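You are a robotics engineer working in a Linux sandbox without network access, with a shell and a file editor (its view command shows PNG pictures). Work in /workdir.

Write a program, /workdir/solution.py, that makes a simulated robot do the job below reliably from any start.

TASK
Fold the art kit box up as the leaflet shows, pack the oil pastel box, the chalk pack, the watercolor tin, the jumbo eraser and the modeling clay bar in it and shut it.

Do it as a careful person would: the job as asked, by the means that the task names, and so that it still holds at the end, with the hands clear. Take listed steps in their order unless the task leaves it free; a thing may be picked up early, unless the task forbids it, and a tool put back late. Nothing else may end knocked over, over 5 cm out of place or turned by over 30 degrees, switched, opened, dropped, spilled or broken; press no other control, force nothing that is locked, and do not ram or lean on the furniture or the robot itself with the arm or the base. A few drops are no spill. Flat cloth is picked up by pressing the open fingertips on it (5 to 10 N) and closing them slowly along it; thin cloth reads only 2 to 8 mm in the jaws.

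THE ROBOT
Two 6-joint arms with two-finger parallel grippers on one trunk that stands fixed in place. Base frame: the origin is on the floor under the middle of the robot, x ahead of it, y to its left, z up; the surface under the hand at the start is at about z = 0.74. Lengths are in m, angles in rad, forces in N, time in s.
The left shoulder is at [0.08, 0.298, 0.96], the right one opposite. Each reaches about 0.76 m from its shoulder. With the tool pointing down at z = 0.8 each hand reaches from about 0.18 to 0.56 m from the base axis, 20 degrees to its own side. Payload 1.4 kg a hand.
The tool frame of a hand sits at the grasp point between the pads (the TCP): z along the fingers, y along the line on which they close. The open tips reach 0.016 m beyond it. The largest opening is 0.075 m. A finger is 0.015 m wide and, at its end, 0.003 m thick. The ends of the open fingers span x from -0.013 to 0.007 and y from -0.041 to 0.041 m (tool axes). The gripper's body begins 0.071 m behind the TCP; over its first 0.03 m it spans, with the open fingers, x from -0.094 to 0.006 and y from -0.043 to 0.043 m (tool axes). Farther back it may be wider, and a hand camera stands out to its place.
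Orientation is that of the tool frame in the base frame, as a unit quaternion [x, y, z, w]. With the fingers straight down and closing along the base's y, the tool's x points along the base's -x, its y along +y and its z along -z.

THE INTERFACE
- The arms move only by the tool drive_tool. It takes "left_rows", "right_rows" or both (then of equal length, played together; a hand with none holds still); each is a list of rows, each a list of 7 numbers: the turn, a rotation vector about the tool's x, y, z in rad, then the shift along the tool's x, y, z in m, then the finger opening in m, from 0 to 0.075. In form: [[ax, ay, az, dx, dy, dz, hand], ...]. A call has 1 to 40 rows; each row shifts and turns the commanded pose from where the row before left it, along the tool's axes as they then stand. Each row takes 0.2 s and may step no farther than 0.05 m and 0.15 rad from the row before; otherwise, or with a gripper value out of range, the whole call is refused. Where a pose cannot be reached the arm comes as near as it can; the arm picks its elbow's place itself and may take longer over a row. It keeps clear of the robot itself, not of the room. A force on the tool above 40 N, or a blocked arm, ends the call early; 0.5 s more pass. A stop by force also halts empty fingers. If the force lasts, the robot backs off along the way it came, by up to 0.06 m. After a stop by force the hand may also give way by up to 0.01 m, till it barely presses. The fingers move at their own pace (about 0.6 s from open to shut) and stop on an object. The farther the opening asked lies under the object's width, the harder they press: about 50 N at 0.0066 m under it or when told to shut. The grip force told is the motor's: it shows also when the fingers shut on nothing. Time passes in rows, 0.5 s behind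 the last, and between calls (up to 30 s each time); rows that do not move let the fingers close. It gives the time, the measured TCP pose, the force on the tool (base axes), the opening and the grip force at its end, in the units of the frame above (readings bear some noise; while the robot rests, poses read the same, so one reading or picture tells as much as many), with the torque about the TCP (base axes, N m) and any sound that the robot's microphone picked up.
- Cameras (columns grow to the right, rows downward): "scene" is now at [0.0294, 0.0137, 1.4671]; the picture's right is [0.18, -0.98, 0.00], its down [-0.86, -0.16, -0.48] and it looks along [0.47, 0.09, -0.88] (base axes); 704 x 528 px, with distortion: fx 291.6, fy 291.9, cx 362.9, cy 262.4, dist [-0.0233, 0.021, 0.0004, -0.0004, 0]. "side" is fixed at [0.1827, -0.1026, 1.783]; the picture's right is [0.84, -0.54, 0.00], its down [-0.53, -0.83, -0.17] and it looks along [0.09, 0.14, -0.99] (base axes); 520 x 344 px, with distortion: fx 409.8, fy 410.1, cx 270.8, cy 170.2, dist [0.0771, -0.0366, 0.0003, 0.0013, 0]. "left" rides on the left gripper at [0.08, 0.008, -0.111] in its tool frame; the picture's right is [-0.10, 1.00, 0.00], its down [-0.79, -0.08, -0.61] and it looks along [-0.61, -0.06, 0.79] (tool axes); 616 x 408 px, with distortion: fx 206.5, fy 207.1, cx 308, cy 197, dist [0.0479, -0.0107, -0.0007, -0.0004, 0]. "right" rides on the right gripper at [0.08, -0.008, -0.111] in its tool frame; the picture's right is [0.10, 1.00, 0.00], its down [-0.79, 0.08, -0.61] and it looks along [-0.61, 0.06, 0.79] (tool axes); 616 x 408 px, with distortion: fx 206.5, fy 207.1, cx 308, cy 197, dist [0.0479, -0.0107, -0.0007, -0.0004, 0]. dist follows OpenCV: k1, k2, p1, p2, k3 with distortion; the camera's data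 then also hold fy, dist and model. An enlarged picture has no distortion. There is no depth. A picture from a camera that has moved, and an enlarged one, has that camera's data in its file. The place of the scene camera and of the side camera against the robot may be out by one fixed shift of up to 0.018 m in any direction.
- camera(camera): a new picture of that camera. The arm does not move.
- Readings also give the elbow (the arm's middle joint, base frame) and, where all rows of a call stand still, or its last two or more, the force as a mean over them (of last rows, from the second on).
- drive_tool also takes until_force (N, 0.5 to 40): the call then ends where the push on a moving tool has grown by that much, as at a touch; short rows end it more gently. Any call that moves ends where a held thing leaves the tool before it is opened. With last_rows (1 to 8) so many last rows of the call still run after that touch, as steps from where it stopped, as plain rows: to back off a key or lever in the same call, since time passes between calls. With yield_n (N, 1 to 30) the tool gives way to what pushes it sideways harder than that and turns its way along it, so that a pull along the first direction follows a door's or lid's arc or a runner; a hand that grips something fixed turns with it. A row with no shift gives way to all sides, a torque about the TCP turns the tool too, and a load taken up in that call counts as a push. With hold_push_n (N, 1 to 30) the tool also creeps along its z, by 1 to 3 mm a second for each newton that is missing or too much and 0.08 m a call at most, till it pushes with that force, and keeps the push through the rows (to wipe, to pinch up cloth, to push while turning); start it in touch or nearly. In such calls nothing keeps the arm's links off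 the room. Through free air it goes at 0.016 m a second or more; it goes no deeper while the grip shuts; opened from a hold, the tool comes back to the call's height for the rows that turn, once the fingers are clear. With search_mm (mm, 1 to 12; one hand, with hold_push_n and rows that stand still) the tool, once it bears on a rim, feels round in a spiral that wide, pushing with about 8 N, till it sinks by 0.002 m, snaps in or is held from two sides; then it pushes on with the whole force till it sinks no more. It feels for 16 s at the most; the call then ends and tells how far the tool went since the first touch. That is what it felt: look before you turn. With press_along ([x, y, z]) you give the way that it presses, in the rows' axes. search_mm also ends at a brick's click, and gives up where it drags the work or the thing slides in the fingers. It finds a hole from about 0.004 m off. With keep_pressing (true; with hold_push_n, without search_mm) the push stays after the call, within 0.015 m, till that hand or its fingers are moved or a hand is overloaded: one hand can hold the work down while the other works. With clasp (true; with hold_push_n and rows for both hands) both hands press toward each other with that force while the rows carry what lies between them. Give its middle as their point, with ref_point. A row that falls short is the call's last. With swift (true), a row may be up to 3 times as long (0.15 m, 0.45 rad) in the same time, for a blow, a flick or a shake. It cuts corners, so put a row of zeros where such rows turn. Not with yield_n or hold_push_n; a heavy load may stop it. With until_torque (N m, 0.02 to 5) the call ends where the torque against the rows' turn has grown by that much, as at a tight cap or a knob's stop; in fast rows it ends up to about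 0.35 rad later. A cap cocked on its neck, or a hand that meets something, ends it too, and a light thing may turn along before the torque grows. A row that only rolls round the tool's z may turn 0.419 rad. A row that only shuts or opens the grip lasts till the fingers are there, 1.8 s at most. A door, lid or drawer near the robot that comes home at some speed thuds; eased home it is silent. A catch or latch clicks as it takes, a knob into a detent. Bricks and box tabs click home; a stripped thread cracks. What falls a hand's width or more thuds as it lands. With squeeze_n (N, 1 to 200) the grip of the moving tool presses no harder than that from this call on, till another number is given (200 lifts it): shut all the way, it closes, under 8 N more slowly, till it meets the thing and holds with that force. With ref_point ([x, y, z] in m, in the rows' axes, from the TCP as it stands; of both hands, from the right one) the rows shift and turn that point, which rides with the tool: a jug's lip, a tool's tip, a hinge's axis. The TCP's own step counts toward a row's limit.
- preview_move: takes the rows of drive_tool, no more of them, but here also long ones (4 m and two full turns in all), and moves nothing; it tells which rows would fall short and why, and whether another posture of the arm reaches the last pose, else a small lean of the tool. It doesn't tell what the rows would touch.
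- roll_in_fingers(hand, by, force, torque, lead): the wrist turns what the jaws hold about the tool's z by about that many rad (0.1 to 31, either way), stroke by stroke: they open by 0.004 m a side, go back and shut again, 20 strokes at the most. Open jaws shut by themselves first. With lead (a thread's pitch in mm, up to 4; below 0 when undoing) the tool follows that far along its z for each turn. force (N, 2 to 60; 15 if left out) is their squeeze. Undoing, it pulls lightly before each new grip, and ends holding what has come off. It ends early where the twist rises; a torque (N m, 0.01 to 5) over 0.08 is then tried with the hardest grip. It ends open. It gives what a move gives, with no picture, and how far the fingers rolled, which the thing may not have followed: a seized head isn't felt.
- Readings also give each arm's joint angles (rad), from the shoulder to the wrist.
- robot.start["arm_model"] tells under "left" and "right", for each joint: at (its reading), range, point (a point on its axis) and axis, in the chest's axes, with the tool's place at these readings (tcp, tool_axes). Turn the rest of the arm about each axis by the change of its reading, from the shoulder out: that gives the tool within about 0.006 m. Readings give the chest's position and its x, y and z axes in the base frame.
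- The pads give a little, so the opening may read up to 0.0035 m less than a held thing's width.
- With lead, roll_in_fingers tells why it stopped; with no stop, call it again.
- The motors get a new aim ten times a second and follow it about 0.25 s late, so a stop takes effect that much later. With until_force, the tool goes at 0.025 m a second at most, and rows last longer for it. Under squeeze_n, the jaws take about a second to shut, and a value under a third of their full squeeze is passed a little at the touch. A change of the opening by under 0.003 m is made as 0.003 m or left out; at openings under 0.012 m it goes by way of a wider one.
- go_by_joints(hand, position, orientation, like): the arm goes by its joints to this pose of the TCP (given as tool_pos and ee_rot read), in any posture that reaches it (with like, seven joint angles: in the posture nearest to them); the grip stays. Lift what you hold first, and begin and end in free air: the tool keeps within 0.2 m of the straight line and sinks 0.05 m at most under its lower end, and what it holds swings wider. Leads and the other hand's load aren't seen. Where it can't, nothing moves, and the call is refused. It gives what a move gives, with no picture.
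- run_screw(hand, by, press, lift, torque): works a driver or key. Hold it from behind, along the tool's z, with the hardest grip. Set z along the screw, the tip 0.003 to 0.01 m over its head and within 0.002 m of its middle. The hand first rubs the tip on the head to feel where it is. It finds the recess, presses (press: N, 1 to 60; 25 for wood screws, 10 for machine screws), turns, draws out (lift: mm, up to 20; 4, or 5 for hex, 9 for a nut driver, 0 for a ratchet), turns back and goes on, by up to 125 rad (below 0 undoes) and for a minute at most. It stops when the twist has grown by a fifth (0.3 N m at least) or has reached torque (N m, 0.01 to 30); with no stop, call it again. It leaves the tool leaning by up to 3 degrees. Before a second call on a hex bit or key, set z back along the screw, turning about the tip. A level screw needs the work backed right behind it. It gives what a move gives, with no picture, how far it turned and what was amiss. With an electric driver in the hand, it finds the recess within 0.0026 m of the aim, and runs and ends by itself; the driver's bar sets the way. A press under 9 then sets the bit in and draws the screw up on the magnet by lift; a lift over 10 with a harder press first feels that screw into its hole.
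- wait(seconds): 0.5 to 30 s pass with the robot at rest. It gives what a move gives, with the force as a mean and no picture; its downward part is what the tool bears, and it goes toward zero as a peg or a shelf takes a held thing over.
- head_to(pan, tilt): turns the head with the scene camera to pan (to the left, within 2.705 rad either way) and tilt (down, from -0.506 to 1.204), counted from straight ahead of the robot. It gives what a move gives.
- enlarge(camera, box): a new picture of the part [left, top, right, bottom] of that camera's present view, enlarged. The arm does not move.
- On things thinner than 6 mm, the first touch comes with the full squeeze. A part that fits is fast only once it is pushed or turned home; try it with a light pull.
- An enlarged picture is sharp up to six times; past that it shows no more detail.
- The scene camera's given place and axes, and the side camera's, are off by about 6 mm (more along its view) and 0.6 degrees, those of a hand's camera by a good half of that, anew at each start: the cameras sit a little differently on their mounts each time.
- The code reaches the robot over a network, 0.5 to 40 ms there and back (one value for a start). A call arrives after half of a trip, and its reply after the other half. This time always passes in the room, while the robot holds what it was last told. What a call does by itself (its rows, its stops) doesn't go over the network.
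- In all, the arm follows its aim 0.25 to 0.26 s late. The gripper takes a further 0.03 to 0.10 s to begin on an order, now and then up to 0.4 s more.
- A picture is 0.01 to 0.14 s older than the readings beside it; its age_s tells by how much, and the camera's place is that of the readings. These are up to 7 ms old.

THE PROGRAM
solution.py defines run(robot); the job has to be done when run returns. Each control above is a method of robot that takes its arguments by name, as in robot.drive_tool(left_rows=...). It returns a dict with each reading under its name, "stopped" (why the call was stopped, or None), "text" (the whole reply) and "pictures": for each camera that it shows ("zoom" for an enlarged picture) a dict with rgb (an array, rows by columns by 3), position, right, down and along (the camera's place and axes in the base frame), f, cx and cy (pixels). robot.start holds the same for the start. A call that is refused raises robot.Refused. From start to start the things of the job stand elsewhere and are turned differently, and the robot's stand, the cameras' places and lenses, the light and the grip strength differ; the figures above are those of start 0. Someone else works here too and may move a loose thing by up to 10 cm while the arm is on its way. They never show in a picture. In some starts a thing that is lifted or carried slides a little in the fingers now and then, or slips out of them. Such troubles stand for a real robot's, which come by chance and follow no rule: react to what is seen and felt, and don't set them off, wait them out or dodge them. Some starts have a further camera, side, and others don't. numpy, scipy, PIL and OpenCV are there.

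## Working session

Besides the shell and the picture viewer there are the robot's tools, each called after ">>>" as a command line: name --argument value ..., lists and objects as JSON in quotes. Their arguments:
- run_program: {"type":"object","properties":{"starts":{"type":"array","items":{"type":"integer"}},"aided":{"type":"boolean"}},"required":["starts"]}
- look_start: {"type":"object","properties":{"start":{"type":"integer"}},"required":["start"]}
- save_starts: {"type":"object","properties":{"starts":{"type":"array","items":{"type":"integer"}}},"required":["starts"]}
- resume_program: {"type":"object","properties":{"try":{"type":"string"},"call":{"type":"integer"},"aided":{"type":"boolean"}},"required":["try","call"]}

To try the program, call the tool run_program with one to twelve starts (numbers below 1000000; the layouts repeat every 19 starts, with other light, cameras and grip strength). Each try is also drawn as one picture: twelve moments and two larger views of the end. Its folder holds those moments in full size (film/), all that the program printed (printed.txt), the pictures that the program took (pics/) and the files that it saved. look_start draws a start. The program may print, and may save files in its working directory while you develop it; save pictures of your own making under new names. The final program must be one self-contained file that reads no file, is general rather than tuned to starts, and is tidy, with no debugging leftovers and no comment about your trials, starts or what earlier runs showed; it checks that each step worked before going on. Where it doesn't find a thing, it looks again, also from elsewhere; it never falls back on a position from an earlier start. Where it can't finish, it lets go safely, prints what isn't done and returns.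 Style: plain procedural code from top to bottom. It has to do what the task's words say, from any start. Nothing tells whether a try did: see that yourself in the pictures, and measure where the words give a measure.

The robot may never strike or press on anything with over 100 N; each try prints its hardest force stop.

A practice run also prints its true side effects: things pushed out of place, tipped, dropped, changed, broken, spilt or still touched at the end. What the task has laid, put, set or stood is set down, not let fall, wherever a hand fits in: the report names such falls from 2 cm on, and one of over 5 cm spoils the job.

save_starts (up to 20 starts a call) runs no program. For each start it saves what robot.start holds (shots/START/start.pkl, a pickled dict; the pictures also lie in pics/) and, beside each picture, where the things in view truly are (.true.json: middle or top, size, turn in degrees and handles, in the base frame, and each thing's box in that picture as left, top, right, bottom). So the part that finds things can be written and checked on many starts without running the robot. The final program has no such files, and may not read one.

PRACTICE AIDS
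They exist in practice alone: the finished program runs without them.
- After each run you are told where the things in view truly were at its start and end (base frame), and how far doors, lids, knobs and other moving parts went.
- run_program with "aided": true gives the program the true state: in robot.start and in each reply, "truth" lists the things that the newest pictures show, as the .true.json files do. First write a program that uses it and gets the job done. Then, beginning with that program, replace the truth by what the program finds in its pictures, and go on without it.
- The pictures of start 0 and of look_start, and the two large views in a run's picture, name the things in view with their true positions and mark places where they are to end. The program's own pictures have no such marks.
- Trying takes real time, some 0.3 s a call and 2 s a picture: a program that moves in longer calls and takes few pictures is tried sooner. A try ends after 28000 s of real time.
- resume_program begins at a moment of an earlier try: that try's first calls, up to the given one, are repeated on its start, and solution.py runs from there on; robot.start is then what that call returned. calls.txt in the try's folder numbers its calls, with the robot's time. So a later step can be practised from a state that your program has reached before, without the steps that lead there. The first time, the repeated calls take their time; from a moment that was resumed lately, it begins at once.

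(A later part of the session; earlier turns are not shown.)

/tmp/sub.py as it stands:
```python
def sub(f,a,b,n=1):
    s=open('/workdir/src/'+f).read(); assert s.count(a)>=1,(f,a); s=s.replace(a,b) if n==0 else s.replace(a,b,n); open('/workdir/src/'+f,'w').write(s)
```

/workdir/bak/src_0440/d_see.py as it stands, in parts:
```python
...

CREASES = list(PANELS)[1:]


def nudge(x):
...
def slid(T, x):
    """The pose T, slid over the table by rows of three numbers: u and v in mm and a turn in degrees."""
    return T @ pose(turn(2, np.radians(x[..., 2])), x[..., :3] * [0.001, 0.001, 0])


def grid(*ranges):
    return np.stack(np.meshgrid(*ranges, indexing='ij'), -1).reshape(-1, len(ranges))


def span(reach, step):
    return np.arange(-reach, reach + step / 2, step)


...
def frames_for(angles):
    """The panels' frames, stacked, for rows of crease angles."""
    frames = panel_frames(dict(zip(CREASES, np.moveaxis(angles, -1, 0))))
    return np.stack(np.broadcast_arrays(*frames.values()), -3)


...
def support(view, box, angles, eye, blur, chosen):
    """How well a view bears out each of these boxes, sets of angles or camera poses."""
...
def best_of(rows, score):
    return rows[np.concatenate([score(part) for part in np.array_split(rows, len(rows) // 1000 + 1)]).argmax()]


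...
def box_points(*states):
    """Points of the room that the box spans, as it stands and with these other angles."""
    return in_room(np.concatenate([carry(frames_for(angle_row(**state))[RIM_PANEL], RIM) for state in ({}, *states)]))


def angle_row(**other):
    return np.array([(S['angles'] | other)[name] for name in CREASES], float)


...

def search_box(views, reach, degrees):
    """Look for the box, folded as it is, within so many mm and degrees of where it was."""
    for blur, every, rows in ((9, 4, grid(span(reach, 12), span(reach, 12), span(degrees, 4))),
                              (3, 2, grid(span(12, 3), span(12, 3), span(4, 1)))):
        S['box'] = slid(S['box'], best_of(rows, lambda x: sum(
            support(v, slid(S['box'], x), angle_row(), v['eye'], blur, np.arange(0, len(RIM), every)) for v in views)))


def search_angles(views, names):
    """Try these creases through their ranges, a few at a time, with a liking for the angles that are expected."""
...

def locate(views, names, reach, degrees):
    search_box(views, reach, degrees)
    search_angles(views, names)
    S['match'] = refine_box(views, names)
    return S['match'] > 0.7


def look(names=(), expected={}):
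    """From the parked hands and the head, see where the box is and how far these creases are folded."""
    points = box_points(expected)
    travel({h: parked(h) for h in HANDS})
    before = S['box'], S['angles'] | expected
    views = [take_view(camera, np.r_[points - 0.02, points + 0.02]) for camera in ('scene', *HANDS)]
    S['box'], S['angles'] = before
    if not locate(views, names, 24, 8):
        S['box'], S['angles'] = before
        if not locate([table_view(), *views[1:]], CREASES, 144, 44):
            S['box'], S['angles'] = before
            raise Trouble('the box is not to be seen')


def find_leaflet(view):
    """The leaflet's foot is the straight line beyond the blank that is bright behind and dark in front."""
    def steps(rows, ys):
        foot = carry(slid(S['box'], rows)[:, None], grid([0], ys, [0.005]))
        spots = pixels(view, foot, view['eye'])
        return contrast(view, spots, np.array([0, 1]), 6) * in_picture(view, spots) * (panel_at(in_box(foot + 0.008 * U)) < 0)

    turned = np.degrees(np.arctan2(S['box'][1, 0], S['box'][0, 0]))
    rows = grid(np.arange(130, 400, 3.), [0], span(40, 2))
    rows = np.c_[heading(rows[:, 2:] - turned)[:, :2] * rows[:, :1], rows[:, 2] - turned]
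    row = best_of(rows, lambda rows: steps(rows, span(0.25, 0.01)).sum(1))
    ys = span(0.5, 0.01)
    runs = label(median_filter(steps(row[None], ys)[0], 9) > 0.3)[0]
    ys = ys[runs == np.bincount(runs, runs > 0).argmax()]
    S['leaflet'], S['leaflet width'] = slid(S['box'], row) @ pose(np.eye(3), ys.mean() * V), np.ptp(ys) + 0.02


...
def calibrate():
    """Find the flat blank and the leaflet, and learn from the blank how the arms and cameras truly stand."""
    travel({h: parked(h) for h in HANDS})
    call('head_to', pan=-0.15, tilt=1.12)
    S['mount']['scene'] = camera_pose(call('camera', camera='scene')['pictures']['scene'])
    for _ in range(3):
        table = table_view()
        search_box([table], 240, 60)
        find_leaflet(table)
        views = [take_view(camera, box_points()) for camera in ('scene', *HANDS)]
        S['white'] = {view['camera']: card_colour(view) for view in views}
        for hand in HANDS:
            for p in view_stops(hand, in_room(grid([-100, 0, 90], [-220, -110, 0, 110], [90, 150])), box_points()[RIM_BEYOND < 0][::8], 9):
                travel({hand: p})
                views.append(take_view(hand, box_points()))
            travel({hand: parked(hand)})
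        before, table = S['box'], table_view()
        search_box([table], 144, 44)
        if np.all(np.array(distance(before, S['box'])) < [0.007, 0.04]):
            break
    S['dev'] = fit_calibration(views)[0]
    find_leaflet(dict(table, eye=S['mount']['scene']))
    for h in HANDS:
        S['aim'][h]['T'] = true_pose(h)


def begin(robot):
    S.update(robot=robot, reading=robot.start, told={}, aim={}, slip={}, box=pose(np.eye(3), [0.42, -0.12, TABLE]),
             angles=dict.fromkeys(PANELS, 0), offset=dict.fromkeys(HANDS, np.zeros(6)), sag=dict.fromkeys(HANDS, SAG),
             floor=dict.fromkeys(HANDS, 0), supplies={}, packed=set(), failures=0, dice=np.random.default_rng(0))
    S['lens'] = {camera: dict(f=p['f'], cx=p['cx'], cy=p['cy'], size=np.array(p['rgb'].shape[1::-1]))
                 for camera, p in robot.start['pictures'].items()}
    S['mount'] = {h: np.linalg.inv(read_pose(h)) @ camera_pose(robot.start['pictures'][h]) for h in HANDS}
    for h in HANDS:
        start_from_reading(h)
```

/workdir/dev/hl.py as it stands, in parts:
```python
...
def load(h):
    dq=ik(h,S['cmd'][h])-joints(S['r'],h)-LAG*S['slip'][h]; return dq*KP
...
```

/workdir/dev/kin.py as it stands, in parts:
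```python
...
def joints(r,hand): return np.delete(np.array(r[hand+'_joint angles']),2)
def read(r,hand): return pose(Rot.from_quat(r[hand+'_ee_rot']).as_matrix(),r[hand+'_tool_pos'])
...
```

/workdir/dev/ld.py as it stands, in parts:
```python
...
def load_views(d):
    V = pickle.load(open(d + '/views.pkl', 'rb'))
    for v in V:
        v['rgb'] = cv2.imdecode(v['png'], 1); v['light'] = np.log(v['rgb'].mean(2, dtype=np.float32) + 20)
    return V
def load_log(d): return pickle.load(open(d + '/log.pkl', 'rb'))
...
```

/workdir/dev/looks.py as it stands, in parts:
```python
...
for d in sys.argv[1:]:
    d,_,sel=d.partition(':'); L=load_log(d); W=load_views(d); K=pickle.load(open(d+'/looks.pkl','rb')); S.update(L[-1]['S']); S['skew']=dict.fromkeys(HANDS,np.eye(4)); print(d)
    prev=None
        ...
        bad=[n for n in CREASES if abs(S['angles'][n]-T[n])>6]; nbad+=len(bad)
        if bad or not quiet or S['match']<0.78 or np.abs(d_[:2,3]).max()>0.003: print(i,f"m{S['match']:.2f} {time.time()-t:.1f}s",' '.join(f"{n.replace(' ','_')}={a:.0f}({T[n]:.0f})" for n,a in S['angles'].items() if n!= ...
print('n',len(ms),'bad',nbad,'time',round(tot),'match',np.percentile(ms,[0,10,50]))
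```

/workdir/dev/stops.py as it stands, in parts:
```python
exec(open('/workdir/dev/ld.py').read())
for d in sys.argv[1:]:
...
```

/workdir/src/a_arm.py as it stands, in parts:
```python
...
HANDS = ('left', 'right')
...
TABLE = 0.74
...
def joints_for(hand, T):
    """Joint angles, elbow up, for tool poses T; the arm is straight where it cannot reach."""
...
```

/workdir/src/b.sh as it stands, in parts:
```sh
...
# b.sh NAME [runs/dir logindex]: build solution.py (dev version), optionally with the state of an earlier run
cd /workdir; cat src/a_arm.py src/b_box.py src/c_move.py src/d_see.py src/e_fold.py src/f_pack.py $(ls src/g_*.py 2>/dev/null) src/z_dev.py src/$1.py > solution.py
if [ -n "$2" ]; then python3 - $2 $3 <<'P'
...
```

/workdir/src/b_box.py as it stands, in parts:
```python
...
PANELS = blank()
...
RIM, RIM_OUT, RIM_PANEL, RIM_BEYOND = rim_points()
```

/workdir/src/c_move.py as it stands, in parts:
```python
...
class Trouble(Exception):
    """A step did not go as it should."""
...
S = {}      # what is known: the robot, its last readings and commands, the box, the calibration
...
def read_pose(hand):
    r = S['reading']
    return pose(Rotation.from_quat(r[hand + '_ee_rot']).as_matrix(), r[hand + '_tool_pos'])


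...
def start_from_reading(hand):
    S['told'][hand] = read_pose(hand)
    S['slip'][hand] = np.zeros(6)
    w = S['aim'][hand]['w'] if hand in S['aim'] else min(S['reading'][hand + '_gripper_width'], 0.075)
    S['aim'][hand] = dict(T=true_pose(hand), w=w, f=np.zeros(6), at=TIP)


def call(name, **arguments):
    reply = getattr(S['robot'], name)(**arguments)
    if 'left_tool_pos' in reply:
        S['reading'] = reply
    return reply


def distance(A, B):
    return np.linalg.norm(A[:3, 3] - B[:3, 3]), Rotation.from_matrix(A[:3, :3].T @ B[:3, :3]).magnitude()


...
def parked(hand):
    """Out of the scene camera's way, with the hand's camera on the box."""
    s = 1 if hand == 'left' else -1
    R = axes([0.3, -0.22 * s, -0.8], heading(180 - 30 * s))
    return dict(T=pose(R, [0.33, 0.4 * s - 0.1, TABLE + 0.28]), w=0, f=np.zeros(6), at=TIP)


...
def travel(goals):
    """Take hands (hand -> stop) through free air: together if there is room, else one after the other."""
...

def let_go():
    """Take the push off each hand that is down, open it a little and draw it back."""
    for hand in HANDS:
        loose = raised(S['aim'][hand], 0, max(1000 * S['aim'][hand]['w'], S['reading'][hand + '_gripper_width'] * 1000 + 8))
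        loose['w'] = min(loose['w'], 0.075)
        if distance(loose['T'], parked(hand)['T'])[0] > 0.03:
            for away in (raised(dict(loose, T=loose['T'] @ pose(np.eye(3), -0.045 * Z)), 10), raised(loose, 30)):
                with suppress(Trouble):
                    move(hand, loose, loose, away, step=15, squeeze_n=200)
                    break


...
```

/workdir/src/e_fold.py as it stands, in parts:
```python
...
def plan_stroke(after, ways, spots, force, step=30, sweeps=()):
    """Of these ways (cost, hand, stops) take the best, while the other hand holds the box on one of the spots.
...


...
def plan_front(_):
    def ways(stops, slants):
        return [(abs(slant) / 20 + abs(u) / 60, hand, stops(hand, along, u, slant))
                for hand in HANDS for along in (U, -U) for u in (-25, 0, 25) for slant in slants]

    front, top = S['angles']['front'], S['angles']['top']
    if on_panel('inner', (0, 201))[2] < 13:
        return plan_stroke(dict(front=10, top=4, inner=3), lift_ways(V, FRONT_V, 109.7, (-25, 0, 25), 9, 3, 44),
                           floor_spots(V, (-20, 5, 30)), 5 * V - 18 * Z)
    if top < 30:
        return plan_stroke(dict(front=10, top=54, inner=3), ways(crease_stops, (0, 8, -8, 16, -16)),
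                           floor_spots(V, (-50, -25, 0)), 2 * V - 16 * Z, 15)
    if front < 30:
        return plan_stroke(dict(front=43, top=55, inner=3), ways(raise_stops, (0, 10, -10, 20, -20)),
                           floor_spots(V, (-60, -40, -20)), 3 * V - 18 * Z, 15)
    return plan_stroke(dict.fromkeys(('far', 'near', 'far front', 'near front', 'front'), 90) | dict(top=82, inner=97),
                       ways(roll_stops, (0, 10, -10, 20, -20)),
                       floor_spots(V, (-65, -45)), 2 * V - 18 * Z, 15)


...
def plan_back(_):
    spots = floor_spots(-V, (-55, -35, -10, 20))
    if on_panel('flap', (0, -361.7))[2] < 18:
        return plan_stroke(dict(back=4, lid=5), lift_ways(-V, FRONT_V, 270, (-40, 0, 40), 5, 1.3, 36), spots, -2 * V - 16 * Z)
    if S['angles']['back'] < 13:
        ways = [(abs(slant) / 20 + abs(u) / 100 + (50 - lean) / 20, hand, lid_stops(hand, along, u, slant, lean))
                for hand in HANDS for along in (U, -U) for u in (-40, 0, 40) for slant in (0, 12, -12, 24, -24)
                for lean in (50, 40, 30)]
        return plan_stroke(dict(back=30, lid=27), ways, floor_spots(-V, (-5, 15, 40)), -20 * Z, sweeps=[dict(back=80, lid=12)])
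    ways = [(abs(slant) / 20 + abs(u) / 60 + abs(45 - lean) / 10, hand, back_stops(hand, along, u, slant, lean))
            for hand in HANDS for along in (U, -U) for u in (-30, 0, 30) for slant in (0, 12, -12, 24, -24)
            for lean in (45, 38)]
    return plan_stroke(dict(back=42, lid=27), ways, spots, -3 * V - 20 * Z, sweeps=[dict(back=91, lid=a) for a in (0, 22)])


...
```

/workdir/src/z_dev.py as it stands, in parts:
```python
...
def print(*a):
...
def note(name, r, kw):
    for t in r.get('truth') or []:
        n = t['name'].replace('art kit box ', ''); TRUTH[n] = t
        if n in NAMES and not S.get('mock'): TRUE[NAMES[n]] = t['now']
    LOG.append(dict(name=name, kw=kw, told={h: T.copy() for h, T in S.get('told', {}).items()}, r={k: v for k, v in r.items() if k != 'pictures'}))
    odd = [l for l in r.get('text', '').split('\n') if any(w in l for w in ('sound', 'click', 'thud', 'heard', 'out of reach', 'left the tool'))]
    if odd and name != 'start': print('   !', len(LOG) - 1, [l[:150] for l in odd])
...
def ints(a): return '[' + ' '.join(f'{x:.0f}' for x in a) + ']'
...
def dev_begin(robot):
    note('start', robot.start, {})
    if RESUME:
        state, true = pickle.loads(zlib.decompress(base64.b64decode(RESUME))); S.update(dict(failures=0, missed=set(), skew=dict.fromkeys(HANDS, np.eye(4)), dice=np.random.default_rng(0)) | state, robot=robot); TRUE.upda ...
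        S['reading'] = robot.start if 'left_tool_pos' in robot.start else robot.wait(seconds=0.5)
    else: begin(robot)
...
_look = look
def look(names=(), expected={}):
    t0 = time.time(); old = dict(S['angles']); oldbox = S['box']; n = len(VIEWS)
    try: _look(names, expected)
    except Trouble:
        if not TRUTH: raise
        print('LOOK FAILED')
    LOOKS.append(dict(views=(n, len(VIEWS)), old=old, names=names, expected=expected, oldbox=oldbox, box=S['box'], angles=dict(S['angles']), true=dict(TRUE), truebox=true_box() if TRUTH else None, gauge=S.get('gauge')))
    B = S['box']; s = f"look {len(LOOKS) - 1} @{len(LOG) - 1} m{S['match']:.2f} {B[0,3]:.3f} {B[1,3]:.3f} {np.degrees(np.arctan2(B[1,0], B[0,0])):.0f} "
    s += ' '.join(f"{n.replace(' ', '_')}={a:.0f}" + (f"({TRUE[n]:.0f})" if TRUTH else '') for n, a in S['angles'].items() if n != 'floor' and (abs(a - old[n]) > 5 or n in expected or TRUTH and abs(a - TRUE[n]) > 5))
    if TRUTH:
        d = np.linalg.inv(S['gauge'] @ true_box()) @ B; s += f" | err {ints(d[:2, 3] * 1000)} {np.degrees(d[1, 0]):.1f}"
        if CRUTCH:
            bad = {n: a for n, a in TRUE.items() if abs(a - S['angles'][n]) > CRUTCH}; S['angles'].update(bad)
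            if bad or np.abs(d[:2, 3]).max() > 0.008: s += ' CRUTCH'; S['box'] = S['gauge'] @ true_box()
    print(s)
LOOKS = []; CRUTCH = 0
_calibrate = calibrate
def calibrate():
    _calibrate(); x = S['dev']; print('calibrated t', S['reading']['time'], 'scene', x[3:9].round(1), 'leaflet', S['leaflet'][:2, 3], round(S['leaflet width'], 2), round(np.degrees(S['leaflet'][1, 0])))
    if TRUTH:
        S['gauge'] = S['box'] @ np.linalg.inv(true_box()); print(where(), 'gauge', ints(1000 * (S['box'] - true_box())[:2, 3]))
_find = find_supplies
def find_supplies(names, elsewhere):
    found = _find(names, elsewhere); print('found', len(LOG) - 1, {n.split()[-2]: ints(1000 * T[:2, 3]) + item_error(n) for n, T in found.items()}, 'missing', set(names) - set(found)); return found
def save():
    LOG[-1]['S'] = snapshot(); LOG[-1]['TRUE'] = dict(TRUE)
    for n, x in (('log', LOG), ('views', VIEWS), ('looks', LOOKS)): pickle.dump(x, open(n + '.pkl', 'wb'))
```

```bash
cd /workdir; cut -c1-260 runs/080_start9/out.txt | tail -n 25; echo; cut -c1-260 runs/081_start9/out.txt | tail -n 32; echo; grep -n "" runs/094_start18/out.txt | cut -c1-240 | awk -F: '$1>0' | grep -A26 -m1 "== .* lid"
```

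```text
    jumbo eraser [-56 44 12] -30.0 0
37 set |box [1 -0 1] -30 0 
    chalk pack [36 -14 13] -30.0 0
    watercolor tin [34 41 11] -30.0 0
    modeling clay bar [22 -61 13] -31.0 0
    oil pastel box [-65 -29 12] 60.0 0
    jumbo eraser [-57 45 12] -30.0 0
plan [20 -230 154] [[-1.0, 0.0, 0.0], [0.0, 0.71, -0.71]]
plan [0 94 120] [[-0.91, 0.0, -0.41], [0.27, -0.74, -0.61]]
41 push |l [-4 90 34] e[-4 -5 -1] F[-0 -0 1] w0 |r [20 -279 115] e[-0 0 -0] F[-0 -0 1] w51 |box [-0 -1 1] -30 0 
42 lid |l [-5 90 35] e[-5 -5 0] F[-0 -0 1] w0 |r [20 -113 83] e[-0 4 0] F[-0 -2 1] w51 |box [0 -2 1] -30 0 far_back=87 near_back=87 back=59 lid=43
43 lid |l [-5 90 35] e[-5 -5 0] F[-0 -0 1] w0 |r [20 -64 79] e[0 0 -3] F[-0 1 -2] w51 |box [0 -2 1] -30 0 far_back=90 near_back=90 back=90 lid=49
44 lid |l [-5 90 35] e[-5 -5 0] F[0 -0 1] w0 |r [20 -60 73] e[-0 -0 -3] F[0 2 -3] w52 |box [0 -2 1] -30 0 lid=60 flap=36
45 lid |l [-5 90 35] e[-5 -5 0] F[0 -0 1] w0 |r [20 -58 67] e[0 -1 -3] F[-0 1 -3] w52 |box [0 -2 1] -30 0 lid=71
47 over |l [-1 91 146] e[-1 -0 -2] F[0 -0 0] w0 |r [20 -57 67] e[0 -1 -3] F[0 1 -3] w52 |box [0 -2 1] -30 0 
48 tuck |l [-4 95 115] e[-4 1 -5] F[-0 -0 0] w0 |r [20 -56 66] e[-0 -1 -3] F[0 2 -2] w51 |box [1 -1 1] -30 0 lid=73
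49 tuck |l [-9 90 94] e[-9 -3 -11] F[-0 -1 -1] w0 |r [20 -54 65] e[-0 1 -3] F[0 2 -2] w51 |box [-1 1 1] -30 0 lid=75
50 tuck |l [-9 78 84] e[-9 -9 -7] F[0 -3 -0] w0 |r [19 -50 63] e[-1 4 -3] F[1 1 0] w52 |box [0 1 1] -30 0 back=88 lid=82
51 tuck |l [-9 71 82] e[-9 -6 1] F[2 -9 -1] w0 |r [20 -51 62] e[0 3 -4] F[0 3 0] w52 |box [0 0 1] -29 0 lid=84
52 tuck |l [-10 71 70] e[-10 -5 10] F[3 -10 1] w0 |r [21 -53 60] e[1 1 -3] F[0 6 -1] w52 |box [0 -2 1] -29 0 lid=88
54 off |l [-0 64 116] e[-0 -1 1] F[-0 0 0] w0 |r [23 -51 57] e[3 1 1] F[-0 1 -8] w52 |box [0 -2 1] -29 0 lid=89 flap=27
55 press |l [-8 65 58] e[-8 0 2] F[0 -0 -12] w0 |r [23 -51 55] e[3 0 -1] F[-0 -0 -7] w52 |box [0 -2 1] -29 0 top=84 inner=95 lid=92 flap=-29
56 leave |l [-2 65 120] e[-2 0 0] F[-0 -0 1] w0 |r [20 -50 106] e[0 2 1] F[0 -1 1] w51 |box [0 -2 1] -29 0 back=86 lid=74 far_wing=99 flap=-4
59 set |box [0 -2 1] -29 0 far_back=86 near_back=86 back=48 lid=54 near_wing=99
box 0.397 -0.102 -29 far=89 near=89 far_front=90 near_front=90 far_back=86 near_back=86 front=90 top=84 inner=95 back=48 lid=54 far_wing=99 near_wing=99 flap=-4

plan 0.02 right [0 -289 197] [[-1.0, 0.0, 0.0], [-0.0, 0.21, -0.98]] [-60. -28.  21.] [[0.1, 0.92, -0.38], [-0.2, -0.35, -0.91]] 0.032
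6 push |l [-60 -32 24] e[-0 -4 3] F[0 0 -10] w0 |r [-1 -279 146] e[-1 0 -2] F[0 -0 2] w60 |box [0 0 1] -30 0 far=90 near=89 far_front=90 near_front=90 far_back=82 near_back=83 front=90 top=82 inner=97 back=15 lid=25 far_wing=100 near_wing=100 flap=38
7 fold |l [-60 -31 24] e[0 -3 3] F[0 0 -10] w0 |r [7 -284 84] e[7 7 4] F[-1 -4 -5] w2 |box [1 3 1] -29 0 back=0 lid=23 flap=114
9 off |l [-60 -31 32] e[-0 -3 1] F[0 0 -0] w0 |r [-2 -287 177] e[-2 1 -0] F[0 -0 2] w50 |box [-1 1 1] -30 0 back=7 lid=24 flap=62
12 set |box [-1 1 1] -30 0 
plan [13 -230 155] [[-0.91, 0.0, 0.41], [-0.29, 0.71, -0.65]]
plan [-20 81 125] [[-0.98, -0.0, -0.21], [0.14, -0.74, -0.65]]
16 push |l [-25 91 31] e[-5 -4 -4] F[0 -0 1] w0 |r [16 -293 85] e[-4 2 0] F[1 -1 1] w52 |box [0 0 1] -30 0 far=89
17 lid |l [-25 90 31] e[-5 -5 -4] F[0 -0 1] w0 |r [19 -113 87] e[-1 4 4] F[0 -1 -0] w52 |box [0 0 1] -30 0 far_back=87 near_back=87 back=56 lid=45
18 lid |l [-25 90 31] e[-5 -5 -4] F[0 -0 1] w0 |r [18 -59 74] e[-2 1 -2] F[0 0 -3] w52 |box [0 0 1] -30 0 far_back=90 near_back=90 back=90 lid=63
20 over |l [-19 89 137] e[1 -0 -2] F[1 -0 -0] w0 |r [18 -58 74] e[-2 2 -2] F[0 0 -3] w52 |box [0 0 1] -29 0 
21 tuck |l [-22 79 121] e[-2 -2 -4] F[-0 -0 -1] w0 |r [19 -57 75] e[-1 3 -1] F[1 0 -1] w52 |box [0 1 1] -29 0 flap=64
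23 tuck |l [-22 74 117] e[-2 -3 -3] F[0 -4 -2] w0 |r [19 -56 75] e[-1 4 -1] F[1 2 -1] w52 |box [0 1 1] -29 0 flap=82
25 tuck |l [-26 56 113] e[-6 -13 1] F[0 -6 0] w0 |r [20 -52 78] e[0 7 3] F[1 5 -2] w52 |box [-0 2 1] -28 0 lid=59 flap=126
27 tuck |l [-28 53 92] e[-8 -21 6] F[0 -4 1] w0 |r [20 -48 75] e[0 8 6] F[1 6 -5] w52 |box [-1 4 1] -27 0 lid=64 flap=139
29 tuck |l [-30 54 70] e[-10 -23 13] F[1 -4 1] w0 |r [21 -44 71] e[1 9 8] F[0 6 -7] w52 |box [-1 6 1] -26 0 lid=70 flap=141
31 off |l [-20 64 114] e[-0 -1 -1] F[-0 0 1] w0 |r [23 -46 57] e[3 6 2] F[-0 -1 -8] w52 |box [-1 5 1] -26 0 back=88 lid=93 flap=87
32 press |l [-28 68 49] e[-8 3 -7] F[0 -0 -10] w0 |r [23 -46 56] e[3 5 0] F[-0 -1 -7] w52 |box [-1 5 1] -26 0 lid=94 flap=85
33 leave |l [-21 67 117] e[-1 2 -3] F[0 -0 1] w0 |r [17 -50 106] e[-3 1 0] F[1 -1 1] w52 |box [-1 5 1] -26 0 
36 set |box [-1 5 1] -26 0 
box 0.400 -0.094 -26 far=89 near=89 far_front=90 near_front=90 far_back=90 near_back=90 front=90 top=82 inner=97 back=88 lid=94 far_wing=100 near_wing=100 flap=85

221:== 1043.1 lid move
222:plan carry right [112 0 75]
223:387 left |r [113 29 74] e[-2 -0 -1] F[0 -0 1] w30 |box [11 17 1] -19 0 far=90
224:look 28 @392 m0.78 0.427 -0.079 -20 far_front=96(90) far_back=80(83) near_front=92(90) | err [0 0] -0.4
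225:== 1059.3 lid {'back': 89, 'lid': 92, 'flap': 87}
226:plan [20 -230 157] [[-1.0, 0.0, 0.0], [0.0, 0.71, -0.71]]
227:plan [0 82 127] [[-0.98, 0.0, -0.21], [0.14, -0.74, -0.65]]
228:394 push |l [-5 92 32] e[-5 -3 -4] F[1 -1 1] w0 |r [17 -303 70] e[-3 -1 -2] F[0 0 -0] w52 |box [8 6 1] -19 0 
229:395 lid |l [-5 91 32] e[-5 -4 -4] F[1 -1 1] w0 |r [18 -58 77] e[-2 2 -2] F[-0 1 -3] w52 |box [8 5 1] -19 0 far_back=90 back=90 lid=56
230:396 over |l [-1 88 137] e[-1 -2 -5] F[1 -0 0] w0 |r [18 -58 77] e[-2 2 -3] F[-0 1 -3] w52 |box [8 5 1] -19 0 near_back=90 flap=57
231:397 tuck |l [-2 80 118] e[-2 -1 -9] F[0 -0 -0] w0 |r [18 -57 77] e[-2 3 -3] F[-0 1 -1] w52 |box [8 5 1] -19 0 lid=57 flap=79
232:398 tuck |l [-3 70 110] e[-3 -6 -11] F[-0 -2 -0] w0 |r [18 -55 77] e[-2 5 -3] F[-0 2 0] w52 |box [8 6 1] -19 0 flap=98
233:399 tuck |l [-8 57 105] e[-8 -13 -8] F[1 -3 1] w0 |r [19 -50 80] e[-1 9 2] F[-0 4 -0] w52 |box [7 11 1] -18 0 lid=53 flap=119
234:400 tuck |l [-9 57 86] e[-9 -18 -1] F[1 -3 1] w0 |r [18 -46 76] e[-2 10 3] F[-0 5 -4] w52 |box [6 13 1] -17 0 lid=60 flap=126
235:401 tuck |l [-9 59 65] e[-9 -20 8] F[1 -3 1] w0 |r [18 -43 70] e[-2 10 4] F[0 5 -6] w52 |box [6 13 1] -17 0 lid=68 flap=130
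236:402 off |l [-10 99 97] e[-10 34 -19] F[2 -6 1] w0 |r [19 -50 73] e[-1 1 15] F[1 3 -15] w52 |box [6 13 1] -17 0 back=85 flap=67
237:403 press |l [-9 80 42] e[-9 15 -15] F[1 -2 -4] w0 |r [19 -46 64] e[-1 6 5] F[1 -0 -10] w52 |box [6 13 1] -17 0 back=86 lid=80 flap=103
238:404 leave |l [-1 69 113] e[-1 4 -8] F[1 -1 1] w0 |r [16 -54 106] e[-4 -2 -3] F[0 -1 1] w52 |box [7 10 1] -18 0 far_back=89 near_back=89 back=76 lid=56 far_wing=97 flap=71
239:look 29 @408 m0.96 0.428 -0.076 -19 back=51(76) lid=45(46) flap=74(71) far_front=96(90) far_back=80(89) | err [0 -1] -0.4
240:== 1108.3 lid {'back': 89, 'lid': 92, 'flap': 87}
241:plan [-0 -230 157] [[-1.0, -0.0, 0.0], [0.0, 0.71, -0.71]]
242:plan [-0 77 121] [[-0.98, -0.0, -0.21], [0.14, -0.74, -0.65]]
243:410 push |l [-3 91 33] e[-3 -4 -3] F[1 -1 1] w0 |box [8 5 1] -18 0 far=89 lid=46
244:411 lid |l [-3 91 33] e[-3 -4 -3] F[1 -1 1] w0 |r [-1 -60 78] e[-1 1 -2] F[-0 1 -3] w52 |box [8 5 1] -18 0 back=84 lid=65
245:412 over |l [-1 88 128] e[-1 -1 -6] F[1 0 1] w0 |r [-1 -59 77] e[-1 1 -2] F[-0 1 -3] w52 |box [8 5 1] -18 0 
246:413 tuck |l [-2 73 115] e[-2 -4 -6] F[0 -0 0] w0 |r [-1 -59 75] e[-1 2 -4] F[-0 1 -0] w51 |box [8 5 1] -18 0 lid=68 flap=75
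247:414 tuck |l [-3 69 111] e[-3 -7 -9] F[-0 -2 -1] w0 |r [-1 -58 75] e[-1 2 -4] F[-0 3 1] w52 |box [7 6 1] -18 0 flap=88
```

```bash
cd /workdir; python3 - <<'P'
import pickle
L=pickle.load(open('runs/081_start9/log.pkl','rb'))
for i in range(29,len(L)):
    r=L[i]['r']; T={t['name'].replace('art kit box ',''):t.get('now') for t in r.get('truth') or [] if 'now' in t}
    print(i,L[i]['name'],r.get('time'),{k:v for k,v in T.items() if k in('back wall','lid','lid flap','left lid wing','front wall','inner wall')}, [l for l in r['text'].split('\n') if 'sound' in l or 'click' in l])
print(L[32]['r']['text'][:900])
for t in L[-1]['r']['truth']: print({k:v for k,v in t.items() if k!='box'})
P
ls runs/081_start9/film; cat runs/081_start9/printed.txt | tail -n 20 | cut -c1-300
```

```text
29 drive_tool 1099.3 {'lid flap': 141.0, 'back wall': 90.5, 'inner wall': 97.0, 'front wall': 89.5, 'lid': 70.3} []
30 enlarge None {'lid flap': 141.0, 'back wall': 90.5, 'inner wall': 97.0, 'front wall': 89.5, 'lid': 70.3} []
31 drive_tool 1102.8 {'back wall': 87.7, 'lid': 92.6, 'lid flap': 87.2, 'inner wall': 97.0, 'front wall': 89.5, 'left lid wing': 99.8} []
32 drive_tool 1107.3 {'back wall': 87.8, 'inner wall': 97.0, 'lid flap': 85.4, 'front wall': 89.5, 'lid': 94.4} []
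33 drive_tool 1109.7 {'back wall': 87.8, 'lid': 94.4, 'inner wall': 97.0, 'front wall': 89.5, 'lid flap': 85.4} []
34 drive_tool 1114.9 {'back wall': 87.8, 'lid': 94.4} []
35 camera None {'back wall': 87.8, 'lid': 94.4} []
36 camera None {'back wall': 87.8, 'lid': 94.4} []
37 enlarge None {'back wall': 87.8, 'lid': 94.4} []
time: 1107.3
left_tool_pos: [0.4084, -0.0227, 0.8039]
left_ee_rot: [0.276, 0.946, -0.165, 0.043]
left_force: [1.7, -1.1, 13.3]
left_mean force: [1.91, -0.9, 13.04]
left_moment: [0.06, 0.1, -0.02]
left_gripper_width: 0.0
left_grasp_force: 42.8
left_joint angles: [0.641, 0.915, 0.0, 1.22, 0.805, 1.292, 0.103]
left_elbow: [0.2439, 0.1631, 1.1209]
right_tool_pos: [0.3821, -0.1819, 0.8008]
right_ee_rot: [0.288, 0.908, 0.269, -0.143]
right_force: [-0.6, 1.5, 9.0]
right_mean force: [0.51, 0.99, 7.4]
right_moment: [0.23, -0.16, -0.01]
right_gripper_width: 0.052
right_grasp_force: 2.1
right_joint angles: [0.01, 0.723, 0.0, 1.812, 0.731, 0.962, 0.585]
right_elbow: [0.2549, -0.2981, 1.158]
left joints allow a turn about the tool's z of: [2.094, -1.92]
chest position: [-0.0001, 0.0001, 0.96]
chest axes: [[1.0, 0.0, 0.0002], [0.0, 1.0, -0.0001], [-0.0002, 0.0001, 1.0]]
head pan, tilt: [-0.201, 1.15]
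{'name': 'art kit box', 'centre': [0.4, -0.094, 0.741], 'size': [0.223, 0.183, 0.003], 'yaw': 154.0, 'tilt': 0, 'foot_top_z': [0.74, 0.743]}
{'name': 'oil pastel box', 'centre': [0.329, -0.091, 0.752], 'size': [0.09, 0.05, 0.018], 'yaw': 64.0, 'tilt': 0, 'foot_top_z': [0.743, 0.761]}
{'name': 'art kit box inside', 'top': [0.399, -0.095, 0.743], 'size': [0.196, 0.146], 'yaw': 154.0}
{'name': 'chalk pack', 'centre': [0.427, -0.122, 0.753], 'size': [0.085, 0.044, 0.021], 'yaw': -26.0, 'tilt': 0, 'foot_top_z': [0.743, 0.764]}
{'name': 'watercolor tin', 'centre': [0.449, -0.072, 0.751], 'size': [0.1, 0.04, 0.017], 'yaw': -26.0, 'tilt': 0, 'foot_top_z': [0.743, 0.76]}
{'name': 'supplies mat', 'centre': [0.366, 0.223, 0.742], 'size': [0.14, 0.34, 0.005], 'yaw': -78.0, 'tilt': 0, 'foot_top_z': [0.74, 0.745]}
{'name': 'art kit box back wall', 'centre': [0.359, -0.177, 0.768], 'moves': 'turns', 'axis': [-0.9, 0.44, 0.0], 'pivot': [0.36, -0.176, 0.741], 'now': 87.8, 'shut_open': [90.0, 0.0]}
{'name': 'art kit box left back ear', 'centre': [0.435, -0.209, 0.768], 'handles': [[0.415, -0.199, 0.758]], 'moves': 'turns', 'axis': [-0.01, 0.0, -1.0], 'pivot': [0.461, -0.222, 0.769], 'now': 89.7, 'shut_open': [90.0, 0.0]}
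{'name': 'art kit box right back ear', 'centre': [0.287, -0.137, 0.768], 'handles': [[0.308, -0.147, 0.764]], 'moves': 'turns', 'axis': [-0.01, 0.0, 1.0], 'pivot': [0.261, -0.124, 0.769], 'now': 89.7, 'shut_open': [90.0, 0.0]}
{'name': 'art kit box lid', 'centre': [0.397, -0.1, 0.791], 'moves': 'turns', 'axis': [-0.9, 0.44, 0.0], 'pivot': [0.359, -0.178, 0.794], 'now': 94.4, 'shut_open': [90.0, 0.0]}
00_917s.png
01_970s.png
02_970s.png
03_1023s.png
04_1039s.png
05_1039s.png
06_1073s.png
07_1073s.png
08_1073s.png
09_1115s.png
10_1115s.png
11_1115s.png
```

```bash
cd /workdir; cut -c1-420 runs/094_start12/out.txt | sed -n '4,24p'; grep -rh "go_by_joints" runs/0[5-9]*/calls.txt | wc -l; cut -c1-200 runs/094_start10/out.txt | grep -v "^[0-9]" | head -40
```

```text
== 97.8 far move
plan drag right [-0 -70 17] [-77 80 0] [[-0.79, 0.56, -0.25], [-0.0, -0.41, -0.91]]
50 dragged |r [-77 8 16] e[-0 -2 -2] F[0 0 0] w0 |box [-51 58 1] -1 0 
look 0 @54 m1.00 0.397 -0.173 -0  | err [1 0] -0.3
== 130.2 far {'far': 14}
plan 1.68 right [136 7 16] [[0.21, 0.97, 0.14], [-0.07, 0.16, -0.98]] [-20.   0.   3.] [[0.91, 0.37, 0.17], [0.24, -0.14, -0.96]]
59 feel |r [172 1 -2] e[-1 1 -2] F[-0 -0 -3] w74 |box [8 -9 1] -1 0 
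60 push |l [-23 -2 5] e[-3 -2 2] F[6 -1 -19] w0 |r [167 3 0] e[3 3 3] F[-10 -0 -2] w75 |box [8 -9 1] -1 0 
61 fold |l [-24 -2 5] e[-4 -2 2] F[6 -1 -19] w0 |r [156 3 33] e[6 3 -0] F[-12 -1 -1] w75 |box [8 -9 1] -1 0 far=39
63 off |l [-23 1 13] e[-3 1 -0] F[1 -1 -2] w0 |r [171 -2 18] e[1 -2 1] F[-1 0 1] w74 |box [8 -9 1] -1 0 far=15
look 1 @68 m1.00 0.397 -0.173 -0 far=15(15) | err [1 0] -0.3
== 173.5 far {'far': 86, 'far front': -28, 'far back': -28}
plan 1.1 right [134 7 17] [[-0.21, -0.97, -0.14], [-0.07, 0.16, -0.98]] [-20.   0.   3.] [[0.5, 0.87, -0.0], [0.56, -0.32, -0.77]]
trouble: stopped in row 10 (left hand): the arm was blocked; the commanded pose is now the measured one
LOOK FAILED
look 2 @73 m1.00 0.397 -0.173 -0  | err [2 -1] -0.2
== 192.3 far {'far': 86, 'far front': -28, 'far back': -28}
plan 1.58 right [134 7 17] [[-0.2, -0.94, -0.28], [-0.05, 0.29, -0.96]] [-20.   0.   3.] [[0.72, 0.68, 0.13], [0.35, -0.2, -0.91]]
trouble: no way for the arms: right hand would fall short: row 1 (row 1: the arm would meet the other arm; short by 0.013 m and 0.017 rad; another posture of the arm reaches the last pose)
LOOK FAILED
look 3 @73 m1.00 0.397 -0.173 -0  | err [2 -1] -0.2
354
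calibrated t 93.1 scene [  0.1  -0.4  -1.    7.3   6.2 -10.3] leaflet [ 0.559 -0.14 ] 0.62 10
{'kit': '[347 -227]', 'pastel': '[243 96]', 'chalk': '[321 84]', 'watercolor': '[394 97]', 'jumbo': '[458 86]', 'clay': '[516 98]', 'supplies': '[373 91]'} gauge [-1 9]
found 47 {'pastel': '[235 100]err [-7 -5] 1', 'clay': '[503 110]err [-12 3] -1', 'watercolor': '[382 105]err [-11 -1] 2', 'jumbo': '[446 95]err [-11 0] 1', 'chalk': '[312 91]err [-8 -2] 1'} missing se
== 93.1 far {'far': 14}
plan 1.25 right [136 7 16] [[-0.21, -0.97, -0.14], [-0.07, 0.16, -0.98]] [-20.   0.   3.] [[0.75, 0.66, 0.09], [0.24, -0.14, -0.96]]
look 0 @62 m0.77 0.347 -0.218 -24 far=16(16) | err [0 1] -0.0
== 139.1 far {'far': 86, 'far front': -28, 'far back': -28}
plan 0.87 right [134 7 18] [[-0.21, -0.97, -0.14], [-0.07, 0.16, -0.98]] [-20.   0.   3.] [[0.22, 0.97, -0.13], [0.35, -0.2, -0.91]]
look 1 @77 m0.76 0.346 -0.218 -24 far=95(94) far_front=-44(-43) far_back=-43(-43) | err [0 1] -0.1
== 187.5 near move
plan carry right [109 -0 75]
look 2 @83 m0.97 0.403 -0.167 7  | err [-0 0] 0.5
== 213.5 near move
plan carry right [110 0 75]
look 3 @89 m0.97 0.399 -0.166 6  | err [0 1] 0.1
== 240.3 near move
plan carry right [110 -0 75]
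look 4 @95 m0.98 0.398 -0.166 6  | err [-0 1] 0.1
== 267.3 near move
plan carry right [110 0 75]
look 5 @101 m0.98 0.397 -0.166 7  | err [0 1] 0.2
== 294.2 near move
plan carry right [110 0 75]
look 6 @107 m0.98 0.396 -0.167 7  | err [0 0] 0.2
== 320.8 near move
plan carry right [110 0 75]
look 7 @113 m0.97 0.395 -0.167 6  | err [-0 1] 0.0
== 346.4 near move
plan carry right [111 -0 75]
look 8 @119 m0.98 0.395 -0.167 7  | err [-0 0] 0.3
== 373.3 near {'near': 14}
plan 2.69 left [-136 28 16] [[0.2, 0.94, -0.26], [0.05, -0.27, -0.96]] [-30.   0.   3.] [[-1.0, 0.0, 0.0], [0.0, 0.64, -0.77]]
trouble: no way for the arms: left hand would fall short: row 2 (row 2: the arm would meet the robot's body; short by 0.007 m and 0.017 rad; no clear posture reaches the last pose from here; it does w
look 9 @129 m0.98 0.395 -0.167 7  | err [-0 0] 0.4
== 398.7 near move
plan carry right [111 0 75]
look 10 @135 m0.98 0.398 -0.167 7  | err [0 1] 0.1
== 424.8 near move
plan carry right [110 0 75]
look 11 @141 m0.98 0.395 -0.181 8  | err [0 0] 0.2
```

```bash
cd /workdir; cp -r src bak/src_0630; python3 - <<'P'
exec(open('/tmp/sub.py').read())
sub('d_see.py','''def search_box(views, reach, degrees):
    """Look for the box, folded as it is, within so many mm and degrees of where it was."""
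    for blur, every, rows in ((9, 4, grid(span(reach, 12), span(reach, 12), span(degrees, 4))),
                              (3, 2, grid(span(12, 3), span(12, 3), span(4, 1)))):
        S['box'] = slid(S['box'], best_of(rows, lambda x: sum(
            support(v, slid(S['box'], x), angle_row(), v['eye'], blur, np.arange(0, len(RIM), every)) for v in views)))
''','''def search_box(views, reach, degrees, names=()):
    """Look for the box within so many mm and degrees of where it was; what hangs on these creases counts less."""
    shaken = frames_for(angle_row() + 10 * np.isin(CREASES, names)) - frames_for(angle_row())
    unsure = np.abs(shaken).max((1, 2))[RIM_PANEL] > 0
    for blur, every, rows in ((9, 4, grid(span(reach, 12), span(reach, 12), span(degrees, 4))),
                              (3, 2, grid(span(12, 3), span(12, 3), span(4, 1)))):
        chosen = np.flatnonzero(np.arange(len(RIM)) % (every * (1 + 3 * unsure)) == 0)
        S['box'] = slid(S['box'], best_of(rows, lambda x: sum(
            support(v, slid(S['box'], x), angle_row(), v['eye'], blur, chosen) for v in views)))
''')
sub('d_see.py','''def locate(views, names, reach, degrees):
    """Find the box in the views of the head and of the parked hands."""
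    seen = views[:1] + [dict(view, eye=view['eye'] @ S['skew'][view['camera']]) for view in views[1:]]
    search_box(seen, reach, degrees)
    search_angles(seen, names)
''','''def locate(views, names, shifted):
    """Find the box in the views of the head and of the parked hands."""
    seen = views[:1] + [dict(view, eye=view['eye'] @ S['skew'][view['camera']]) for view in views[1:]]
    if shifted:
        search_box(seen, 24, 8, names)
    search_angles(seen, names)
''')
s=open('src/d_see.py').read()
a=s.index('def look(names'); b=s.index('def find_leaflet')
s=s[:a]+'''def look(names=(), expected={}):
    """From the parked hands and the head, see where the box is and how far these creases are folded."""
    def take_views():
        points = box_points(expected)
        return [take_view(camera, np.r_[points - 0.02, points + 0.02]) for camera in ('scene', *HANDS)]

    def attempt(creases, shifted, doubt):
        fit = locate(views, creases, shifted)
        fits.append((fit['match'] - doubt, fit))
        S.update(before)

    park()
    fixed = LATCHED if S['angles']['inner'] > 80 else {}
    before = dict(box=S['box'], angles=S['angles'] | fixed | expected, skew=S['skew'])
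    views, fits, enough = take_views(), [], np.clip(S['match'] - 0.06, 0.72, 0.84)
    S.update(before)
    attempt(names, True, 0)
    if fits[0][0] < enough:
        attempt(names, False, 0)
    if max(rating for rating, _ in fits) < enough:
        search_box([table_view()], 144, 44, names)
        views = take_views() if distance(S['box'], before['box'])[0] > 0.02 else views
        attempt([name for name in CREASES if name not in fixed], True, 0.04)
    rating, fit = max(fits, key=lambda fit: fit[0])
    if rating < 0.55:
        raise Trouble('the box is not to be seen')
    S.update(fit)


'''+s[b:]
s=s.replace("CREASES = list(PANELS)[1:]\n","CREASES = list(PANELS)[1:]\nLATCHED = dict.fromkeys(('far', 'near', 'far front', 'near front', 'front'), 90) | dict(top=82, inner=97)\n")
s=s.replace("failures=0, dice","match=1, failures=0, dice")
s=s.replace("    travel({h: parked(h) for h in HANDS})\n    call('head_to'","    park()\n    call('head_to'")
open('src/d_see.py','w').write(s)
sub('e_fold.py',"""plan_stroke(dict.fromkeys(('far', 'near', 'far front', 'near front', 'front'), 90) | dict(top=82, inner=97),
                       ways(roll_stops, (0, 10, -10, 20, -20)),
                       floor_spots""","""plan_stroke(LATCHED, ways(roll_stops, (0, 10, -10, 20, -20)), floor_spots""")
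sub('e_fold.py',"dict(back=30, lid=27), ways","dict(back=20, lid=23), ways")
sub('c_move.py','''    reply = getattr(S['robot'], name)(**arguments)
''','''    try:
        reply = getattr(S['robot'], name)(**arguments)
    except S['robot'].Refused as refusal:
        raise Trouble(f'{name} was refused: {refusal}')
''')
sub('c_move.py','''def let_go():''','''def park():
    """Take both hands to their parking places; where the way is barred, straight up and then by the joints."""
    try:
        travel({h: parked(h) for h in HANDS})
    except Trouble:
        for hand in HANDS * 2:
            here, goal = read_pose(hand), parked(hand)['T']
            if distance(here, goal)[0] > 0.03:
                with suppress(Trouble):
                    lift = np.clip(TABLE + 0.2 - here[2, 3], 0, 0.15) * here[2, :3]
                    call('drive_tool', **{hand + '_rows': [[0, 0, 0, *lift / 6, S['aim'][hand]['w']]] * 6})
                    call('go_by_joints', hand=hand, position=goal[:3, 3].tolist(), like=np.insert(joints_for(hand, goal), 2, 0).tolist(),
                         orientation=Rotation.from_matrix(goal[:3, :3]).as_quat().tolist())
                start_from_reading(hand)
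        travel({h: parked(h) for h in HANDS})


def let_go():''')
sub('z_dev.py',"dict(failures=0, missed=set()","dict(match=0.8, failures=0, missed=set()")
sub('z_dev.py',"LOG.append(dict(name=name, kw=kw,","LOG.append(dict(real=time.time(), name=name, kw=kw,")
P
cat > dev/looks2.py <<'P'
"""replay the looks of some runs offline through look() itself (first three views only)"""
exec(open('/workdir/dev/ld.py').read())
import os
quiet=os.environ.get('Q'); tot=0; nbad=0; ms=[]
def park(): pass
for d in sys.argv[1:]:
    d,_,sel=d.partition(':'); L=load_log(d); W=load_views(d); K=pickle.load(open(d+'/looks.pkl','rb')); S.update(L[-1]['S']); S['skew']=dict.fromkeys(HANDS,np.eye(4)); S['match']=1; print(d)
    for i,k in enumerate(K):
        if sel and i not in eval(sel) or k['truebox'] is None or k['views'][1]-k['views'][0]<3: continue
        e=dict(k['expected']); names=k.get('names') or list(e)
        if e.get('back')==30 and e.get('lid')==27 and not os.environ.get('OLD'): e=dict(back=20,lid=23)
        old=k['old']|{n:K[i-1]['true'][n] for n in CREASES if i and abs(k['old'][n]-K[i-1]['true'][n])>7}
        S['box']=k['oldbox']; S['angles']=old; vs=W[k['views'][0]:k['views'][1]]; used=[]
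        def take_view(c,p): return vs[('scene','left','right').index(c)]
        def table_view(): used.append(1); return vs[3] if len(vs)>3 else vs[0]
        t=time.time()
        try: look(names,e)
        except Trouble as x: print(i,x)
        T=k['true']; tot+=time.time()-t
        d_=np.linalg.inv(k['gauge']@k['truebox'])@S['box']; ms.append(S['match'])
        bad=[n for n in CREASES if abs(S['angles'][n]-T[n])>6]; nbad+=len(bad)
        if bad or not quiet or used or np.abs(d_[:2,3]).max()>0.003: print(i,f"m{S['match']:.2f} {time.time()-t:.1f}s",'wide'*len(used),' '.join(f"{n.replace(' ','_')}={a:.0f}({T[n]:.0f})" for n,a in S['angles'].items() if n!='floor' and (n in e and not quiet or n in bad)),'err',ints(d_[:2,3]*1000),round(np.degrees(d_[1,0]),1))
print('n',len(ms),'bad',nbad,'time',round(tot),'match',np.percentile(ms,[0,10,50]))
P
export OMP_NUM_THREADS=1; (OLD=1 Q=1 python3 dev/looks2.py "runs/094_start9:range(16)" runs/094_start10 > /tmp/o1.txt 2>&1 &  Q=1 python3 dev/looks2.py runs/094_start18 > /tmp/o2.txt 2>&1; wait); cat /tmp/o1.txt /tmp/o2.txt
```

```text
runs/094_start9
8 m1.00 0.5s  near=92(85) near_front=89(83) err [0 1] -0.6
9 m0.98 0.5s  near_front=89(83) err [0 -0] -0.7
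10 m0.97 0.6s  near=92(85) err [0 -0] -0.7
11 m0.96 0.6s  near=92(85) err [0 -0] -0.6
12 m0.95 0.6s  far_front=83(95) err [0 0] -0.7
13 m0.94 0.9s  near_front=100(90) err [0 1] -0.6
runs/094_start10
0 m0.77 5.1s wide  err [0 1] -0.0
n 28 bad 7 time 25 match [0.76 0.94 0.98]
runs/094_start18
4 m0.87 0.7s  near=90(74) err [0 1] -0.1
7 m0.87 0.5s  near=76(90) near_back=92(85) err [0 1] 0.1
12 m0.83 5.4s wide  err [-0 0] -0.1
13 m0.84 0.9s  far_front=81(95) err [0 1] -0.1
14 m0.86 1.3s  near_front=-2(90) err [0 1] -0.1
20 m0.87 2.1s  lid=17(24) err [-1 -1] -0.2
21 m0.85 4.1s  near_wing=26(70) err [-0 -1] -0.2
22 m0.79 8.3s wide  err [1 1] -0.4
28 m0.78 8.3s wide  err [-0 2] -0.3
29 m0.93 2.1s  back=50(76) far_back=80(89) err [-0 1] -0.2
30 m0.88 2.3s  back=50(86) err [0 -0] -0.7
31 m0.63 7.0s wide back=81(52) lid=19(52) flap=73(31) err [-0 -22] 0.6
33 the box is not to be seen
33 m0.90 7.3s wide back=89(52) lid=92(52) flap=87(32) err [-1 -58] -1.1
35 m0.73 8.2s wide back=95(52) lid=4(52) flap=86(32) err [-0 -30] -0.5
n 37 bad 19 time 89 match [0.63 0.79 0.87]
```

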